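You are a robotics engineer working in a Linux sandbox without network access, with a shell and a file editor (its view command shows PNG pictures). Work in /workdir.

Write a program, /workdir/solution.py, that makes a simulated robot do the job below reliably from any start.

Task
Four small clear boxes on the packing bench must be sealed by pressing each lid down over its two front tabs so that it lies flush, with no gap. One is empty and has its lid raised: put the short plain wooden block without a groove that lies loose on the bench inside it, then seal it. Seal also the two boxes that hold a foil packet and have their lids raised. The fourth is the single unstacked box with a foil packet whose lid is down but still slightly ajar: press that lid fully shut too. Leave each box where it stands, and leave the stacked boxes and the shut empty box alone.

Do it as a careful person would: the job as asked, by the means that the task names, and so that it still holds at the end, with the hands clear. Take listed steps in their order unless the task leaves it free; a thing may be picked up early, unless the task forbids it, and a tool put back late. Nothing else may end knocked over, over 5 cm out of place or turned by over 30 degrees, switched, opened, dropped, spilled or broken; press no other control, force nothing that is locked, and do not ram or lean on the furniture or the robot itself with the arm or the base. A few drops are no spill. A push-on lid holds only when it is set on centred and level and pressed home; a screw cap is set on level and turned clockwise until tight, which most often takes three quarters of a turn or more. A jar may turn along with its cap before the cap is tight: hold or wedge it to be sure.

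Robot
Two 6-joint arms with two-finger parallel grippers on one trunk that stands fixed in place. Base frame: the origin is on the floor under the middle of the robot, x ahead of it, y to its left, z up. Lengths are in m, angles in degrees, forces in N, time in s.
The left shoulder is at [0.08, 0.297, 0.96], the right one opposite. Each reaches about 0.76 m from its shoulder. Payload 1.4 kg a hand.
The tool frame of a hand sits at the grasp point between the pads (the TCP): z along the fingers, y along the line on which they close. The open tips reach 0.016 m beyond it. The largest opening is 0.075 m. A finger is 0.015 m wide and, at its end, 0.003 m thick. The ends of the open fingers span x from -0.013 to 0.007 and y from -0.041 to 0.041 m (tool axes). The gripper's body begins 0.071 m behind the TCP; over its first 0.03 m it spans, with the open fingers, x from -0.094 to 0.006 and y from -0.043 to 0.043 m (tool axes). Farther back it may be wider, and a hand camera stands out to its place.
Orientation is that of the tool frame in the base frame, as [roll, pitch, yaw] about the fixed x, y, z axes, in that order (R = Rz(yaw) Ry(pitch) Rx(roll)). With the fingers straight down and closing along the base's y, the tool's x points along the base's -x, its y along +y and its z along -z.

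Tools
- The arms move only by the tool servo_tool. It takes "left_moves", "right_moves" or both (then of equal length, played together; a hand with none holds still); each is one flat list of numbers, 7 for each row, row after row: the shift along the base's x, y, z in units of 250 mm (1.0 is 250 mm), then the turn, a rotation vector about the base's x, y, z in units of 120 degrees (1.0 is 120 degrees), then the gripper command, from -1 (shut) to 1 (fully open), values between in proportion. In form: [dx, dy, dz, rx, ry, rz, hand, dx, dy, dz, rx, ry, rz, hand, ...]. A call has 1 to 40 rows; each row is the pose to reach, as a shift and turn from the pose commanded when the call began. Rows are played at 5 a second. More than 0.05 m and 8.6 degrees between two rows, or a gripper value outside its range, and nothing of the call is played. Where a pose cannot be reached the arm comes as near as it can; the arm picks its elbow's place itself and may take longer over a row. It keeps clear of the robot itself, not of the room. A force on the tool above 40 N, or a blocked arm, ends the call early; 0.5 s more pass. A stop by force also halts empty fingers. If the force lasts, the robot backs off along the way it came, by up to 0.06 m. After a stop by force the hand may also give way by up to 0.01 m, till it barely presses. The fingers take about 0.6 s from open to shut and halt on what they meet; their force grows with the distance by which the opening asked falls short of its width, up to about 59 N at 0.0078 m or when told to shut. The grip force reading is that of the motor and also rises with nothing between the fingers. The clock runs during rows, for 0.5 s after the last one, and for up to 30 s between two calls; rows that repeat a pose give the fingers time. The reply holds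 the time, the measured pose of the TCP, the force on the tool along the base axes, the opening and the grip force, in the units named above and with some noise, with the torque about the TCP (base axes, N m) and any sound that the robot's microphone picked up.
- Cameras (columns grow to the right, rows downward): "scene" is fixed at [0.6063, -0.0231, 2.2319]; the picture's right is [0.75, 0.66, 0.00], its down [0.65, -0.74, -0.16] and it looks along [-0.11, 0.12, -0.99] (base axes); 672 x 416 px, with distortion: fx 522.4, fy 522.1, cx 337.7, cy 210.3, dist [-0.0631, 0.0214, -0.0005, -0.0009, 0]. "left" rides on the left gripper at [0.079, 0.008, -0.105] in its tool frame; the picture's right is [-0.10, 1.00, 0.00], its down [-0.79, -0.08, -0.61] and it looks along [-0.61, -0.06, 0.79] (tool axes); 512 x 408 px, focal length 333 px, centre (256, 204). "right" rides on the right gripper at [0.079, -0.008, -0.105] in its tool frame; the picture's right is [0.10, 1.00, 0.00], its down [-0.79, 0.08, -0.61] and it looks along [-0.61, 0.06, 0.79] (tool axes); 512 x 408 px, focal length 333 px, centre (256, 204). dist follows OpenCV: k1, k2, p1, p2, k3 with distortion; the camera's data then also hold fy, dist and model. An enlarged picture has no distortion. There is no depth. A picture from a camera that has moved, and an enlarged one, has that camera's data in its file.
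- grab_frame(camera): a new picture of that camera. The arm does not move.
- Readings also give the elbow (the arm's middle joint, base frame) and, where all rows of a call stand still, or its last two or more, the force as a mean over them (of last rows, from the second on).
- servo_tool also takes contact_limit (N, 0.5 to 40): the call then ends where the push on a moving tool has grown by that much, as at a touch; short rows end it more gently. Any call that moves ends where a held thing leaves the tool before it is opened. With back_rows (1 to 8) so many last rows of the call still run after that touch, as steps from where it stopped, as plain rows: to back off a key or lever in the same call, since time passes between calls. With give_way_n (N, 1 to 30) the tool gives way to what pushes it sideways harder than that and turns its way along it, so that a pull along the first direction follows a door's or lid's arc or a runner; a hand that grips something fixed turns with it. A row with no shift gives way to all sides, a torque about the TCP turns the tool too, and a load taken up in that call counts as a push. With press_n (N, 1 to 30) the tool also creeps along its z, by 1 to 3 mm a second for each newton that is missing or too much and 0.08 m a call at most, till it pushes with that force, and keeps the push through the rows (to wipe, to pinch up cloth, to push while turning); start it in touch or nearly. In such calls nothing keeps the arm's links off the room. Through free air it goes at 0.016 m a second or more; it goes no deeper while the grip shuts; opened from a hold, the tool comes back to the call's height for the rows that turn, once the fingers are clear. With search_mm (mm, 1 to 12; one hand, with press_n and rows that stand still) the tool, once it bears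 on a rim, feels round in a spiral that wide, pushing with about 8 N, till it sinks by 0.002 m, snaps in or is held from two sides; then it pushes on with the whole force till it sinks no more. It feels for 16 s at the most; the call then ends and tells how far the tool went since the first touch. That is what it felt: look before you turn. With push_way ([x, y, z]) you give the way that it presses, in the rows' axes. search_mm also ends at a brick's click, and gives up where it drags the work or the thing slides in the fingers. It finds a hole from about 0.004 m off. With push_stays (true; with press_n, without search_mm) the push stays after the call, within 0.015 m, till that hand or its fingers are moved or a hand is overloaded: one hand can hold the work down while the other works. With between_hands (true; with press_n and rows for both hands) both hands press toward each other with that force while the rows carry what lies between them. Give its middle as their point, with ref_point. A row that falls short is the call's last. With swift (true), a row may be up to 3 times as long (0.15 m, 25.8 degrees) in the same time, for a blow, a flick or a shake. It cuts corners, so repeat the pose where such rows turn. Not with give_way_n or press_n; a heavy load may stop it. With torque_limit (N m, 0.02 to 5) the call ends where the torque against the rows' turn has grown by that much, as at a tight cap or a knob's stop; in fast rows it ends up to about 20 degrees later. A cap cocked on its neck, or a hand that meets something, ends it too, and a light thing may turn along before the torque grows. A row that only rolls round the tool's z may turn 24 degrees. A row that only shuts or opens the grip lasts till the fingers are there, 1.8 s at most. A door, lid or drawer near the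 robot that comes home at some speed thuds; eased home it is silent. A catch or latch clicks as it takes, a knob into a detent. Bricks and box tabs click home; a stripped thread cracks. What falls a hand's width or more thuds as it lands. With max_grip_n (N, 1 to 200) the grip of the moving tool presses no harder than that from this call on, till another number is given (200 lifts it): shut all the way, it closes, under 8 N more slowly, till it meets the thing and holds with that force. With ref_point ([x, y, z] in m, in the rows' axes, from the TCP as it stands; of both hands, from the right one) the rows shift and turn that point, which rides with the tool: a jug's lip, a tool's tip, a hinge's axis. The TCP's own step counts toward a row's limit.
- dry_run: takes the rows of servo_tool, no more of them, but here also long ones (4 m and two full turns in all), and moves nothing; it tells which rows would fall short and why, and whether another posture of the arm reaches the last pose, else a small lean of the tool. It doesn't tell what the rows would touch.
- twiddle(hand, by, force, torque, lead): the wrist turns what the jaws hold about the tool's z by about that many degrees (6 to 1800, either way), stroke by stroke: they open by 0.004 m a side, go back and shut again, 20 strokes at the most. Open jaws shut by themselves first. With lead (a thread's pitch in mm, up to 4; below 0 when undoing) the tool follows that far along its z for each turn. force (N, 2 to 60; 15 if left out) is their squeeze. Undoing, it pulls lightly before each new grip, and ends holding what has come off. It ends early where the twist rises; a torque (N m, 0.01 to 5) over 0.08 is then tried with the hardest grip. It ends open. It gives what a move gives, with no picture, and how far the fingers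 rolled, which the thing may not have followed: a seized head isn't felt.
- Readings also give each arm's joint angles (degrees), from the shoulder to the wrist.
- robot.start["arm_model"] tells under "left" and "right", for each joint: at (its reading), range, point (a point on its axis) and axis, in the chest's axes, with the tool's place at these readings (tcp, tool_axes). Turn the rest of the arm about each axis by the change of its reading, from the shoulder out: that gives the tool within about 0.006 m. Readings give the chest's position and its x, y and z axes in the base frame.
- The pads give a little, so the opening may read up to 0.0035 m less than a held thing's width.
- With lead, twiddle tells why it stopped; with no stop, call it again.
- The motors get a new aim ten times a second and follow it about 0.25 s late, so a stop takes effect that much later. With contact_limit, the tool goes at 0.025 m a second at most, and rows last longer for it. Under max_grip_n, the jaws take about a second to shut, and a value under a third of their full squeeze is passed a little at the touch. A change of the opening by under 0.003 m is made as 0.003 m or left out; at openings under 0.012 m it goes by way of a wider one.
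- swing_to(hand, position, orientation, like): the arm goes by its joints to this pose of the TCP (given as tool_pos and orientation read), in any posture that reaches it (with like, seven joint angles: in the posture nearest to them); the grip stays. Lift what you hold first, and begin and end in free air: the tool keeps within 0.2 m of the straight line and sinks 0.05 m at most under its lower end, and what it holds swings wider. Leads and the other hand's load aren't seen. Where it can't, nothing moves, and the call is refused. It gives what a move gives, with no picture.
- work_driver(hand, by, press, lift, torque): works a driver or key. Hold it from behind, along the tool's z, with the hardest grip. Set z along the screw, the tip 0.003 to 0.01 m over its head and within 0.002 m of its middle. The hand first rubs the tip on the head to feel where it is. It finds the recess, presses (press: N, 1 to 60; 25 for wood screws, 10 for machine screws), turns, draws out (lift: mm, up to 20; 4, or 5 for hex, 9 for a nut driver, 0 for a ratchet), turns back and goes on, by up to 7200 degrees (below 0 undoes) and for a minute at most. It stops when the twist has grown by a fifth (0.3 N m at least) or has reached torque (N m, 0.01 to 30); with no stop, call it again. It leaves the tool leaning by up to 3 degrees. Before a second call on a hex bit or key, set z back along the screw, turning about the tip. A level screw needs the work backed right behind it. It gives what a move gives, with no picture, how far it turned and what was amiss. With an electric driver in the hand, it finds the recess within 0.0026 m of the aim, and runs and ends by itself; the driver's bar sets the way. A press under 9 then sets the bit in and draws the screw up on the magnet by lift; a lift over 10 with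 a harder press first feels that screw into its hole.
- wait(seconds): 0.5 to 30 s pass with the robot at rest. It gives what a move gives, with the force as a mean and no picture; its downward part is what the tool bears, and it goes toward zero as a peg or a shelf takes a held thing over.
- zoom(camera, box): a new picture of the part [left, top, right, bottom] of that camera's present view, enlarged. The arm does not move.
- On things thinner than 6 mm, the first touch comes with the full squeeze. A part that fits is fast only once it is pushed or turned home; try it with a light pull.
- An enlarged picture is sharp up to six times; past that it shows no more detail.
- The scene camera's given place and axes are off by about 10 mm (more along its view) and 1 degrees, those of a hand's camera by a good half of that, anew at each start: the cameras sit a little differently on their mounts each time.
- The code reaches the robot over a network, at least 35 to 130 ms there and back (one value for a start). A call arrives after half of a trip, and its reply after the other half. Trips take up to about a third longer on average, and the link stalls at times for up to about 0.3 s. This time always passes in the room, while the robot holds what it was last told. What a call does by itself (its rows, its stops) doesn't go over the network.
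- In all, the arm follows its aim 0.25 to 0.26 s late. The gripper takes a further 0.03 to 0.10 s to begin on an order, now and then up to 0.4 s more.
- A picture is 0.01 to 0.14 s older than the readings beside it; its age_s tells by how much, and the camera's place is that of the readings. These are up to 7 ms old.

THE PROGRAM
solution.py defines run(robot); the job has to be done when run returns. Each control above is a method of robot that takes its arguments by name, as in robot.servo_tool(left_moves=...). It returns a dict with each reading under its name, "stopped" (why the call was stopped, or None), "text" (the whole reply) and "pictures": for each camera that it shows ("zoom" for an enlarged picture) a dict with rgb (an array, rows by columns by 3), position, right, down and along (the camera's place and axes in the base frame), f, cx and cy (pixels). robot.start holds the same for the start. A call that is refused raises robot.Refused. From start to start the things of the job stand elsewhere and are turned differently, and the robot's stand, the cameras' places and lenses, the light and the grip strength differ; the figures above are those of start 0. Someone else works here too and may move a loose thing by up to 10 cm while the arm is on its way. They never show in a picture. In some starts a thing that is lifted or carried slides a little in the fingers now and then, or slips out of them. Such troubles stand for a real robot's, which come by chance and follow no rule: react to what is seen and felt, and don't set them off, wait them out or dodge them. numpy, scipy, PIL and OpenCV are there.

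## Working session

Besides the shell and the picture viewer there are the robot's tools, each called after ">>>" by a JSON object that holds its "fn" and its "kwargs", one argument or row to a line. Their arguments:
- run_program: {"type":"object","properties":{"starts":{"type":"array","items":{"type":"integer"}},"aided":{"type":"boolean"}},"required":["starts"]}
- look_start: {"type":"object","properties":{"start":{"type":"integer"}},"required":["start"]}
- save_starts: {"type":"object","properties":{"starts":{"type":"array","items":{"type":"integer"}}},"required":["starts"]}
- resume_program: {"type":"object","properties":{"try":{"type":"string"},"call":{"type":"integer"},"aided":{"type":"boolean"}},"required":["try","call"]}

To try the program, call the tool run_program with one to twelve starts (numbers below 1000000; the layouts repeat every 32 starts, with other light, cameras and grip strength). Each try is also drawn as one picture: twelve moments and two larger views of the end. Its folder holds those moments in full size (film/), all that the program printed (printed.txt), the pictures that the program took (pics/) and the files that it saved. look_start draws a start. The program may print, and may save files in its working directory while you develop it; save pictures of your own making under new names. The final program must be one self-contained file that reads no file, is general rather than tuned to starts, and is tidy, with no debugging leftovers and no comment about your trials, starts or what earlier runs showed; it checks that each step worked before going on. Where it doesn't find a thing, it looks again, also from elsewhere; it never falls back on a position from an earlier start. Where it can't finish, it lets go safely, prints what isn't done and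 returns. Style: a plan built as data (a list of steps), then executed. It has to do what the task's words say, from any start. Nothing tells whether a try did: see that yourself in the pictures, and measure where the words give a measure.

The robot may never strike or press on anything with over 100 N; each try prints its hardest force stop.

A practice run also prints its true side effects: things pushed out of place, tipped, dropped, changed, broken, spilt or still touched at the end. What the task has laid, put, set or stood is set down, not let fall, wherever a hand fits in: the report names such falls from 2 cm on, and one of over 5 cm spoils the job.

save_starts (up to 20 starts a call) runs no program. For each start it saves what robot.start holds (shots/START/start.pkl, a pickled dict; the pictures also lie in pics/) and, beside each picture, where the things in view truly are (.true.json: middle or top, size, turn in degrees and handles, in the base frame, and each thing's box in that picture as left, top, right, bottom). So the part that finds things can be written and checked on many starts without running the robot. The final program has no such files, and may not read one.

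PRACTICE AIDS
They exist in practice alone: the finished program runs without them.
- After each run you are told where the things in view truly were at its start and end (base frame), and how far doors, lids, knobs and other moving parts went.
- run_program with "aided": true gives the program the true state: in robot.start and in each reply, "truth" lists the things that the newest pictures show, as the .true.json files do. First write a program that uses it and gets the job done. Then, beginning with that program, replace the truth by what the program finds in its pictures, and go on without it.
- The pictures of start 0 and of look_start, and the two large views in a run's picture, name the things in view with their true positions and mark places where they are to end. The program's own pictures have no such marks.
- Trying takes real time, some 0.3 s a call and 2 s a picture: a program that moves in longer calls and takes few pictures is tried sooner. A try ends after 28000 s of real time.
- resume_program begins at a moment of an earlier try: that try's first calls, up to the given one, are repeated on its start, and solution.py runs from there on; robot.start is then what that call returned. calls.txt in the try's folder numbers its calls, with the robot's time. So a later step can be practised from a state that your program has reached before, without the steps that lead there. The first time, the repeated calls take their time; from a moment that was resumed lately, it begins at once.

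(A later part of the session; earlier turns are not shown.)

```bash
cd /workdir && cat build.sh && wc -l src/*.py && cat src/p0_head.py src/p1_vision.py
```

```text
#!/bin/sh
cd /workdir; if [ "$1" = dev ]; then cat src/p*.py dev/harness.py > solution.py; else cat src/p*.py > solution.py; fi; python3 -m py_compile solution.py && wc -l solution.py
   64 src/p0_head.py
  197 src/p1_vision.py
  321 src/p2_things.py
  316 src/p3_arm.py
  163 src/p4_plan.py
  379 src/p5_job.py
 1440 total
"""Put the loose block into the empty clear box, then seal the four boxes.

The overhead camera finds the things, a hand camera measures each one again just before it is
touched, and every step of the plan is checked by sight, by the grip's width or by the click of
the tabs.  Lengths are in metres and angles in radians.
"""
from dataclasses import dataclass, replace
from functools import cached_property, partial
from itertools import product

import cv2
import numpy as np
from scipy.spatial.transform import Rotation

DEG = np.pi / 180
UP = np.array([0.0, 0.0, 1.0])

BENCH = 0.76                                # nominal height of the bench top
BLOCK = np.array([0.095, 0.025, 0.022])     # length, width and height of the block
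HINGE = 0.052                               # from a box's middle back to its hinge
HALF_WIDTH = 0.0755                         # half of a box's length along the hinge
RIM = 0.027                                 # height of rim and hinge over the box's foot
LID_TOP = 0.008                             # height of a shut lid's face over the hinge
AJAR = 3.8 * DEG                            # the angle of a lid that rests on its tabs
UPRIGHT = 82 * DEG                          # the usual angle of a raised lid
RAISED = 15 * DEG                           # beyond this angle a lid counts as raised


class Trouble(Exception):
    """A step cannot go on as planned."""


# ---------------------------------------------------------------- geometry

def unit(vector):
    vector = np.asarray(vector, float)
    return vector / np.linalg.norm(vector, axis=-1, keepdims=True)


def heading(angle):
    return np.array([np.cos(angle), np.sin(angle), 0.0])


def bearing(vector):
    return np.arctan2(vector[1], vector[0])


def wrap(angle, period=2 * np.pi):
    return (angle + period / 2) % period - period / 2


def turn(rotation_vector):
    return Rotation.from_rotvec(rotation_vector).as_matrix()


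def turn_of(matrix):
    return Rotation.from_matrix(matrix).as_rotvec()


def apart(pose, other):
    """The distance and the angle between two poses, each a position and a matrix of axes."""
    return np.linalg.norm([pose[0] - other[0], turn_of(pose[1] @ other[1].T)], axis=1)


# ---------------------------------------------------------------- pictures

DIRECTIONS = 12                             # line directions that are told apart in a picture
AREA = (0.08, 1.1, -0.75, 0.8)              # x and y limits of what is searched from above
PIXEL = 0.0012                              # size of a pixel in a view from above


class View:
    """A picture without distortion, and the camera that took it."""

    def __init__(self, picture):
        self.rgb = np.array(picture["rgb"], np.uint8, order="C")
        self.position = np.array(picture["position"], float)
        self.axes = np.column_stack([picture["right"], picture["down"], picture["along"]])
        self.focal = picture["f"]
        self.centre = np.array([picture["cx"], picture["cy"]]) - 0.5

    def matrix(self):
        lens = np.array([[self.focal, 0, self.centre[0]], [0, self.focal, self.centre[1]], UP])
        return lens @ np.linalg.inv(self.axes)

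    def paste(self, piece):
        """Draw in another picture that was taken from the same place."""
        cv2.warpPerspective(piece.rgb, self.matrix() @ np.linalg.inv(piece.matrix()), self.rgb.shape[1::-1],
                            self.rgb, cv2.INTER_LINEAR, cv2.BORDER_TRANSPARENT)

    def halved(self):
        right, down, along = self.axes.T
        cx, cy = self.centre / 2 + 0.5
        return View(dict(rgb=cv2.pyrDown(self.rgb), position=self.position, right=right, down=down, along=along,
                         f=self.focal / 2, cx=cx, cy=cy))

    def project(self, points):
        seen = (points - self.position) @ self.axes
        return self.centre + self.focal * seen[..., :2] / np.maximum(seen[..., 2:], 0.01)

    def rays(self, pixels):
        return (pixels - self.centre) / self.focal @ self.axes[:, :2].T + self.axes[:, 2]

    def on_level(self, pixels, height):
        rays = self.rays(pixels)
        return self.position + rays * (height - self.position[2]) / np.minimum(rays[..., 2:], -0.01)

    @cached_property
    def colour(self):
        """Logarithmic colour, balanced so that the grey bench is zero."""
        logs = np.log(cv2.GaussianBlur(self.rgb.astype(np.float32), (0, 0), 0.6) + 20)
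        light = logs.mean(2)
        bright = light >= np.median(light[light > light.min()])
        for most_colour in (0.3, 0.17):
            grey = bright & (np.ptp(logs, axis=2) < most_colour)
            logs = logs - np.median(logs[grey | ~grey.any()], axis=0)
        return logs

    @cached_property
    def tint(self):
        """How much of the plastic's faint lavender each pixel shows."""
        tint = self.colour @ np.float32([0.3, -1.0, 0.7])
        return np.clip(tint, -0.02, 0.3) * np.clip((self.colour.mean(2) + 0.9) / 0.3, 0, 1)

    @cached_property
    def lines(self):
        """For each direction, a map from 0 to 1 of thin lavender lines: the edges of the boxes."""
        rows, columns = np.mgrid[-9:10, -9:10].astype(np.float32)
        maps = []
        for angle in np.arange(DIRECTIONS) * np.pi / DIRECTIONS:
            along = columns * np.cos(angle) + rows * np.sin(angle)
            across = rows * np.cos(angle) - columns * np.sin(angle)
            kernels = [np.exp(-along ** 2 / 18 - (across - side) ** 2) for side in (0, 3, -3)]
            middle, *sides = (cv2.filter2D(self.tint, -1, k / k.sum()) for k in kernels)
            steps = middle - np.array(sides)
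            ridge = np.maximum(steps.min(0) + 0.15 * np.minimum(steps.max(0), 0.08) - 0.002, 0)
            maps.append(ridge / (ridge + 0.015) * np.clip(middle / 0.02, 0, 1))
        return np.array(maps, np.float32)

    @cached_property
    def coarse_lines(self):
        return np.array([cv2.pyrDown(each) for each in self.lines])

    def strokes(self, points, tangents):
        """The pixels and the direction numbers of short pieces of line."""
        pixels = self.project(points)
        way = self.project(points + 0.002 * tangents) - pixels
        return pixels, np.round(np.arctan2(way[..., 1], way[..., 0]) * DIRECTIONS / np.pi) % DIRECTIONS

    def support(self, points, tangents):
        """How well the picture shows each piece of line of each of several outlines."""
        pixels, direction = self.strokes(points, tangents)
        height, width = self.rgb.shape[:2]
        column, row = np.moveaxis(pixels, -1, 0).astype(np.float32)
        row = np.where((row >= 0) & (row < height - 1), row + np.float32(direction * height), -9)
        return cv2.remap(self.lines.reshape(-1, width), column, row, cv2.INTER_LINEAR)

    def votes(self, points, tangents, anchor):
        """The support of one outline with its anchor at every second pixel of the picture."""
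        pixels, direction = self.strokes(points, tangents)
        offsets = np.round((pixels - self.project(anchor)) / 2).astype(int)
        total = np.zeros_like(self.coarse_lines[0])
        height, width = total.shape
        for (du, dv), k in zip(offsets, direction.astype(int)):
            if abs(du) < width and abs(dv) < height:
                source = self.coarse_lines[k, max(dv, 0):height + dv, max(du, 0):width + du]
                total[max(-dv, 0):height - dv, max(-du, 0):width - du] += source
        return total / len(points)

    def sample(self, image, points):
        pixels = np.float32(self.project(points))
        values = cv2.remap(np.float32(image), pixels.reshape(-1, *pixels.shape[-2:]), None, cv2.INTER_LINEAR)
        return values.reshape(points.shape[:-1] + image.shape[2:])


def downward_view(pieces):
    """Pictures that were taken from one place, joined into a view straight down on the bench."""
    near, far, right, left = AREA
    x, y, z = position = pieces[0].position
    blank = np.zeros((int((far - near) / PIXEL), int((left - right) / PIXEL), 3))
    view = View(dict(rgb=blank, position=position, right=[0, -1, 0], down=[-1, 0, 0], along=-UP,
                     f=(z - BENCH - RIM) / PIXEL, cx=(left - y) / PIXEL, cy=(far - x) / PIXEL))
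    for piece in pieces:
        view.paste(piece)
    return view


def maximise(score, start, spread, samples=150, rounds=16):
    """Cross-entropy search; score rates many vectors at once.  Gives the best score and vector."""
    random = np.random.default_rng(0)
    mean, cover = start, np.diag(np.square(spread))
    best = score(start[None])[0], start
    for _ in range(rounds):
        tried = random.multivariate_normal(mean, cover, samples, method="eigh")
        scores = score(tried)
        elite = np.argsort(-scores)[:samples // 10]
        if scores[elite[0]] > best[0]:
            best = scores[elite[0]], tried[elite[0]]
        steps = tried[elite] - mean
        mean, cover = tried[elite].mean(0), 0.3 * cover + 0.7 * steps.T @ steps / len(elite)
    return best


# ---------------------------------------------------------------- the boxes

# The edges of a box as rounded rectangles: half depth, half width, corner radius, height over the hinge.
EDGES = {
    "rim": (0.0508, 0.0755, 0.0125, -0.0022),
    "foot": (0.0462, 0.0714, 0.0102, -0.0244),
    "floor": (0.0362, 0.0615, 0.0072, -0.0266),
    "lid rim": (0.0505, 0.0758, 0.0135, 0.0007),
    "lid top": (0.0480, 0.0727, 0.0117, 0.0065),
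    "lid panel": (0.0343, 0.0573, 0.0068, 0.0075),
}


class Outline:
    """Points and tangents along some of a box's edges.

    A pose is the middle of the rim (3), the box's tilt about x and y, the bearing of its hinge
    side and the lid's angle.
    """

    def __init__(self, names):
        points, tangents, on_lid = [], [], []
        for name, side in product(names, range(4)):
            depth, width, radius, height = EDGES[name]
            out, half, count = (width, depth, 10) if side % 2 else (depth, width, 16)
            pieces = [(y, 0.0) for y in np.linspace(radius - half, half - radius, count)]
            pieces += [(half - radius, 30 * DEG), (half - radius, 60 * DEG)]
            quarter = turn(UP * side * 90 * DEG)
            for y, angle in pieces:
                points.append(quarter @ ([out - radius, y, height] + radius * heading(angle)))
                tangents.append(quarter @ heading(angle + 90 * DEG))
                on_lid.append(name.startswith("lid"))
        self.points = np.array(points) - [HINGE, 0, 0]
        self.tangents, self.on_lid = np.array(tangents), np.array(on_lid)

    def at(self, poses):
        body = turn(poses[:, 3:6] * [1, 1, 0]) @ turn(poses[:, 3:6] * UP)
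        lid = body @ turn(poses[:, 6:] * [0, 1, 0])
        points, tangents = (
            np.concatenate([each[~self.on_lid] @ body.swapaxes(1, 2),
                            each[self.on_lid] @ lid.swapaxes(1, 2)], axis=1)
            for each in (self.points, self.tangents))
        return points + (poses[:, :3] + HINGE * body[:, :, 0])[:, None], tangents

    def match(self, view, poses):
        return view.support(*self.at(poses)).mean(1)

    def votes(self, view, pose):
        points, tangents = self.at(pose[None])
        return view.votes(points[0], tangents[0], pose[:3])


YAWS = np.arange(0, 180, 3) * DEG
RIM_OUTLINE = Outline(["rim"])
EMPTY_OUTLINE = Outline(EDGES)
FILLED_OUTLINE = Outline([name for name in EDGES if name != "floor"])
```

```bash
cd /workdir && cat src/p2_things.py
```

```text
@dataclass(eq=False)
class Box:
    middle: np.ndarray                      # of the rim
    yaw: float                              # bearing from the middle to the hinge
    lid: float                              # 0 when shut
    score: float = 0.0
    foil: bool = True
    presses: int = 0
    withstood: float = 0.0                  # the force of the last push on its lid
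    clicked: bool = False
    rechecked: bool = False

    @property
    def pose(self):
        return np.r_[self.middle, 0, 0, self.yaw, self.lid]

    @property
    def axes(self):
        return turn(UP * self.yaw)

    @property
    def raised(self):
        return self.lid > RAISED

    def points(self, local):
        return self.middle + np.asarray(local) @ self.axes.T

    def surrounds(self, points):
        """Whether all the points lie within the rim, as seen from above."""
        return np.all(abs((points - self.middle) @ self.axes[:, :2]) < [HINGE - 0.002, HALF_WIDTH - 0.002])

    def on_lid(self, angle, radius, sideways=0.0, above=0.0):
        """A point over the outer face of the lid, with the lid at the given angle."""
        return self.points([HINGE, 0, 0] + turn([0, angle, 0]) @ [-radius, sideways, LID_TOP + above])

    def behind_lid(self, angle, sideways, gap):
        """A place for fingertips that reach down behind the lid's front edge, with the lid at the given angle."""
        return self.on_lid(angle, 2 * HINGE, sideways) + self.axes @ turn([0, min(angle, 90 * DEG), 0]) @ [0.02, 0, gap]

    def body(self):
        """The box without its lid as a list of solids (middle, axes, half sizes)."""
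        return [(self.points([0, 0, -RIM / 2]), self.axes, [HINGE, HALF_WIDTH, RIM / 2])]

    def walls(self):
        sizes = [([HINGE - 0.003, 0, 0], [0.003, HALF_WIDTH]), ([0, HALF_WIDTH - 0.003, 0], [HINGE, 0.003])]
        return [(self.points(sign * np.array(place) - UP * RIM / 2), self.axes, [*half, RIM / 2])
                for place, half in sizes for sign in (-1, 1)]

    def cover(self):
        """The lid and the loops on its front edge as solids."""
        axes = self.axes @ turn([0, self.lid, 0])
        return [(self.on_lid(self.lid, HINGE, 0, -0.005), axes, [HINGE, HALF_WIDTH, 0.005]),
                (self.on_lid(self.lid, 2 * HINGE, 0, -0.016), axes, [0.002, 0.052, 0.008])]


def grid(half_x, half_y, height, step=0.004):
    xs, ys = (np.linspace(-half, half, int(2 * half / step) + 1) for half in (half_x, half_y))
    return np.array(list(product(xs, ys, [height])))


def ring(half_x, half_y, width):
    """Points in a strip of the given width round a rectangle."""
    points = grid(half_x + width, half_y + width, 0)
    return points[(abs(points[:, 0]) > half_x) | (abs(points[:, 1]) > half_y)]


def likeness(view, pose):
    """The correlation between the tint around a box and the layers of plastic that this pose would show.

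    Shining foil drowns the tint of any plastic over it, so what outshines the bench is left out.
    """
    pixels = view.project(FILLED_OUTLINE.at(pose[None])[0][0])
    border = 0.03 * view.focal / np.linalg.norm(pose[:3] - view.position)
    (left, top), (right, bottom) = np.int32(np.clip([pixels.min(0) - border, pixels.max(0) + border], 0, 9999))
    window = np.s_[top:bottom, left:right]
    seen, red = np.clip(view.tint[window], 0, 0.08), view.rgb[window][..., 0]
    if not seen.size:
        return 0.0
    rim, _, lid, *_ = edges = np.split(np.int32(np.round(pixels - [left, top])), 5)
    lines = sum(cv2.polylines(np.zeros_like(seen), [edge], True, 1.0, 1 + int(border / 20)) for edge in edges)
    mouth, cover = (cv2.fillConvexPoly(np.zeros_like(seen), face, 1.0) for face in (rim, lid))
    drawn = cv2.GaussianBlur(np.minimum(lines + 0.1 * mouth + cover, 2), (0, 0), 1.0)
    near = cv2.distanceTransform(np.uint8(drawn == 0), cv2.DIST_L2, 3) < border
    near &= mouth * red < min(1.1 * np.percentile(red[mouth == 0], 75), 250)
    return np.corrcoef(drawn[near], seen[near])[0, 1] if seen[near].any() else 0.0


def peaks(maps, count, radius):
    """The map's number and the pixel of the highest peaks in a stack of maps."""
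    best = maps.max(0)
    for _ in range(count):
        row, column = np.unravel_index(best.argmax(), best.shape)
        cv2.circle(best, (int(column), int(row)), radius, 0, -1)
        yield maps[:, row, column].argmax(), np.array([column, row], float)


def facing_robot(middle, yaw, lid):
    """The pose of a box that is known only up to a half turn: its tabs are on the worker's side."""
    return np.r_[middle, 0, 0, yaw + np.pi * (heading(yaw) @ middle < 0), lid]


def open_box_poses(view):
    """Poses at which the thin edges of a box with its lid raised match a view from straight above."""
    below = np.r_[view.position[:2], BENCH + RIM]
    votes = np.array([RIM_OUTLINE.votes(view, np.r_[below, 0, 0, yaw, 0]) for yaw in YAWS])
    for number, pixel in peaks(votes, 40, 12):
        start = facing_robot(view.on_level(2 * pixel, BENCH + RIM), YAWS[number], UPRIGHT)
        yield maximise(partial(FILLED_OUTLINE.match, view), start,
                       [0.003, 0.003, 0.006, 0, 0, 1.5 * DEG, 2 * DEG], 80, 10)[1]


def shut_box_poses(view):
    """Poses at which the tint of a lowered lid stands out from the bench in a view from straight above."""
    tinted = cv2.pyrDown(cv2.pyrDown(np.clip(view.tint / 0.03, 0, 1)))
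    rows, columns = np.mgrid[-24:25, -24:25] * 4 * PIXEL
    contrasts = []
    for yaw in YAWS:
        local = np.dstack([rows, columns]) @ turn(UP * yaw)[:2, :2]
        beyond = (abs(local) - [HINGE + 0.002, HALF_WIDTH + 0.002]).max(2)
        kernel = np.float32(-beyond * np.exp(-np.square(beyond / 0.008)))
        contrasts.append(cv2.pyrUp(cv2.filter2D(tinted, -1, kernel)))
    for number, pixel in peaks(np.array(contrasts), 12, 20):
        yield facing_robot(view.on_level(2 * pixel, BENCH + RIM - 0.008) + 0.008 * UP, YAWS[number], AJAR)


def find_boxes(view):
    """Every box in a view from straight above, the best match first."""
    boxes = [Box(pose[:3], *pose[5:], likeness(view, pose))
             for pose in (*open_box_poses(view), *shut_box_poses(view))]
    kept = []
    for box in sorted(boxes, key=lambda box: -box.score):
        if all(np.linalg.norm((box.middle - other.middle)[:2]) > 0.09 for other in kept):
            inside = view.sample(view.colour, box.points(grid(0.03, 0.055, -0.006)))
            box.foil = np.mean(inside[:, 0] - inside[:, 1] > 0.1) > 0.2
            blue = np.mean(inside[:, 2] - inside[:, 0] > 0.3) > 0.2
            dark = np.median(view.sample(view.colour, box.points(ring(0.047, 0.071, 0.006)))[:, 1]) < -0.48
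            if not (blue or dark):
                kept.append(box)
    return kept


def crowding(view, box):
    """The share of a box's near surroundings that is taken up by other clear boxes, or is not in view."""
    return 1 - view.sample((view.tint < 0.04) & view.rgb.any(2), box.points(ring(0.066, 0.09, 0.024))).mean()


def covered(view, box):
    """Whether the lid's tint lies over the strip just inside the box's rim."""
    return np.median(view.sample(view.tint, box.points(ring(0.036, 0.06, 0.009)))) > 0.022


def filled(view, box):
    """Whether anything of another colour than the bench lies in a box."""
    red, _, blue = view.sample(view.colour, box.points(grid(0.04, 0.065, -0.006))).T
    return np.ptp(np.percentile(red - blue, [5, 95])) > 0.14


def fit_box(view, box, doubt):
    """The match and the pose of a box in a hand camera's view; doubt is how far the pose may be off."""
    outline = FILLED_OUTLINE if box.foil else EMPTY_OUTLINE
    expected = box.pose
    spread = np.r_[0.003, 0.003, 0.004, doubt[3:5] * 0.7, 1.2 * DEG, 1.5 * DEG * box.raised]

    def oddness(poses):
        return 0.002 * np.square((poses - expected)[..., 2:5] / doubt[2:5]).sum(-1)

    def best_of(seeds):
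        fits = [maximise(lambda poses: outline.match(view, poses) - oddness(poses), seed, spread, 150, 20)
                for seed in seeds]
        return max(fits, key=lambda fit: fit[0] + 0.3 * likeness(view, fit[1]))

    guesses = []
    for draw in np.random.default_rng(0).normal(size=(40, 6)):
        pose = expected + np.r_[draw * doubt, 0]
        votes = outline.votes(view, pose)
        rows, columns = np.indices(votes.shape)
        column, row = view.project(box.middle) / 2
        votes *= np.hypot(columns - column, rows - row) < 40
        row, column = np.unravel_index(votes.argmax(), votes.shape)
        depth = (pose[:3] - view.position) @ view.axes[:, 2]
        pose[:3] = view.position + depth * view.rays(2.0 * np.array([column, row]))
        guesses.append((votes.max() - oddness(pose), pose))
    pose = best_of(pose for _, pose in sorted(guesses, key=lambda guess: -guess[0])[:5])[1]
    if box.raised:
        swings = np.outer(np.arange(-25, 70) * DEG, np.eye(7)[6])
        pose = pose + swings[np.argmax(outline.match(view, pose + swings) - 0.02 * abs(swings[:, 6]))]
    along_sight = np.r_[unit(pose[:3] - view.position), 0, 0, 0, 0]
    return best_of(pose + step * along_sight for step in (-0.03, -0.015, 0, 0.015, 0.03))


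def measure_box(view, box, doubt):
    """The pose of a box in a hand camera's view, with its lid as expected or else the other way; or None."""
    for guess in (box, replace(box, lid=AJAR if box.raised else UPRIGHT)):
        match, pose = fit_box(view, guess, doubt)
        if abs(pose[5] - box.yaw) > 3 * doubt[5]:
            match, pose = fit_box(view, replace(guess, middle=np.r_[pose[:2], box.middle[2]], yaw=pose[5]), doubt)
        on_bench = abs(pose[2] - BENCH - RIM) < 0.015 + 3 * doubt[2]
        found = Box(pose[:3], *pose[5:])
        agrees = not covered(view, found) if guess.raised else covered(view, found) and filled(view, found)
        if match > 0.16 and match + likeness(view, pose) > 0.52 and on_bench and agrees:
            return pose
    return None


def shift_of_box(view, box):
    """How far a box seems shifted in a view from close by; None if its place is in view but the box is not."""
    view = view.halved()
    outline = FILLED_OUTLINE if box.foil else EMPTY_OUTLINE
    _, green, blue = np.moveaxis(view.colour, -1, 0)
    unhidden = (green > -1.0) & (green - blue < 0.24)       # by the fingers or the block

    def match(poses):
        points, tangents = outline.at(poses)
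        oddness = np.square((poses[:, :3] - box.middle) / [0.1, 0.1, 0.05]).sum(1)
        return view.support(points, tangents).mean(1) / (view.sample(unhidden, points).mean(1) + 0.05) - oddness

    if view.sample(unhidden, outline.at(box.pose[None])[0]).mean() < 0.42:
        return np.zeros(3)
    score, pose = maximise(match, box.pose, [0.007, 0.007, 0.003, 0, 0, DEG, DEG * box.raised], 400, 12)
    return (pose[:3] - box.middle) * [1, 1, 0] if score > 0.14 else None


def stayed(before, after, box):
    """Whether a box has kept its place, and not come along with the hand, between two views from close by."""
    points = box.points(grid(0.035, 0.06, LID_TOP, 0.002) - [0.02, 0, 0])
    first, second = (cv2.GaussianBlur(np.exp(view.colour), (0, 0), 3) for view in (before, after))
    samples = np.array([before.sample(first, points), after.sample(second, points), before.sample(second, points)])
    seen, in_place, carried = samples[:, samples.max(2).min(0) > 0.45]
    return abs(in_place - seen).sum() <= 0.9 * abs(carried - seen).sum()


# ---------------------------------------------------------------- the block

MOST_MISFIT = 0.002
CORNERS = np.array(list(product((-0.5, 0.5), repeat=3))) * BLOCK
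EDGE_ENDS = np.array([(first, first + bit) for first in range(8) for bit in (1, 2, 4) if not first & bit]).T


@dataclass
class Block:
    middle: np.ndarray
    axes: np.ndarray
    misfit: float = 0.0                     # mean distance between its outline and the one seen

    @property
    def corners(self):
        return self.middle + CORNERS @ self.axes.T


def wood_patches(view):
    """The outlines of the patches that have the colour of fresh wood."""
    red, green, blue = np.moveaxis(view.colour, -1, 0)
    yellow = green - blue
    wood = (yellow > np.where(green > -1.1, 0.24, 0.32)) & (red > green) & (red - green < 0.5 * yellow)
    wood = cv2.morphologyEx(np.uint8(wood), cv2.MORPH_CLOSE, np.ones((3, 3)))
    wood = cv2.morphologyEx(wood, cv2.MORPH_OPEN, np.ones((5, 5)))
    contours = cv2.findContours(wood, cv2.RETR_EXTERNAL, cv2.CHAIN_APPROX_SIMPLE)[0]
    return [np.float32(contour[:, 0]) for contour in contours if cv2.contourArea(contour) > 500]


def fit_block(view, patch, guess, shifts, turns):
    """Match the block's silhouette to a patch; shifts and turns are its freedom along its own axes."""
    _, green, blue = np.moveaxis(view.colour, -1, 0)
    inside = cv2.fillPoly(np.zeros(green.shape, np.uint8), [np.int32(patch)], 1) > 0
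    evidence = np.where(inside, 1, np.where(green - blue > 0.15, -0.2, -1))
    evidence *= np.clip((green + 1.2) / 0.4, 0.1, 1)        # fingers and deep shadow tell little
    sums = np.cumsum(evidence, axis=1)
    rows = np.arange(max(patch[:, 1].min() - 80, 0), min(patch[:, 1].max() + 80, len(green)), dtype=np.float32)
    scale = (guess.middle - view.position) @ view.axes[:, 2] / view.focal / cv2.arcLength(patch, True)

    def misfit(changes):
        corners = CORNERS @ turn(changes[:, 3:]).swapaxes(1, 2) + changes[:, None, :3]
        (u0, u1), (v0, v1) = np.float32(view.project(corners @ guess.axes.T + guess.middle)).T[:, EDGE_ENDS, :, None]
        share = (rows - v0) / (v1 - v0 + 1e-3)
        crossings = np.where((share >= 0) & (share <= 1), u0 + share * (u1 - u0), np.nan)
        left, right = (sums[np.int32(rows), np.int32(np.nan_to_num(end.reduce(crossings)).clip(0, green.shape[1] - 1))]
                       for end in (np.fmin, np.fmax))
        return scale * (evidence[inside].sum() - (right - left).sum(1))

    freedom = np.r_[shifts, turns]
    change = maximise(lambda changes: -misfit(changes) - 1e-4 * np.square(changes / freedom).sum(1),
                      np.zeros(6), freedom / 2, 150, 20)[1]
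    return Block(guess.middle + guess.axes @ change[:3], guess.axes @ turn(change[3:]), misfit(change[None])[0])


def lies_loose(view, block):
    """Whether a block is as bright as wood in the open and has the grey bench around it."""
    red, green, blue = np.moveaxis(view.colour, -1, 0)
    bench = (abs(red - blue) < 0.25) & (green > -1.1)
    face, around = (block.middle + points @ block.axes.T
                    for points in (grid(0.04, 0.008, BLOCK[2] / 2), ring(0.055, 0.02, 0.015)))
    return np.median(view.sample(green, face)) > -0.82 and view.sample(bench, around).mean() > 0.35


def find_blocks(view):
    """Whatever looks like the block lying flat and loose on the bench, the best match first."""
    blocks = []
    for patch in wood_patches(view):
        flat = np.float32(view.on_level(patch, BENCH + BLOCK[2] / 2)[:, :2])
        centre, (length, width), angle = cv2.minAreaRect(flat)
        solid = cv2.contourArea(flat) > 0.6 * length * width
        if solid and 0.04 < max(length, width) < 0.13 and 0.015 < min(length, width) < 0.06:
            guess = Block(np.r_[centre, BENCH + BLOCK[2] / 2], turn(UP * (angle + 90 * (width > length)) * DEG))
            blocks.append(fit_block(view, patch, guess, [0.02, 0.02, 0.005], [1e-6, 1e-6, 15 * DEG]))
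    blocks = [block for block in blocks if block.misfit < MOST_MISFIT and lies_loose(view, block)]
    return sorted(blocks, key=lambda block: block.misfit)


def refit_block(view, guess, shifts, turns):
    """The block in a view from close by, near where it is expected, or None."""
    patches = [patch for patch in wood_patches(view)
               if cv2.pointPolygonTest(patch, view.project(guess.middle).tolist(), True) > -20]
    if not patches:
        return None
    block = fit_block(view, max(patches, key=cv2.contourArea), guess, shifts, turns)
    return block if block.misfit < MOST_MISFIT else None


def lies_in(block, box):
    return box.surrounds(block.corners) and block.middle[2] < box.middle[2] - 0.004
```

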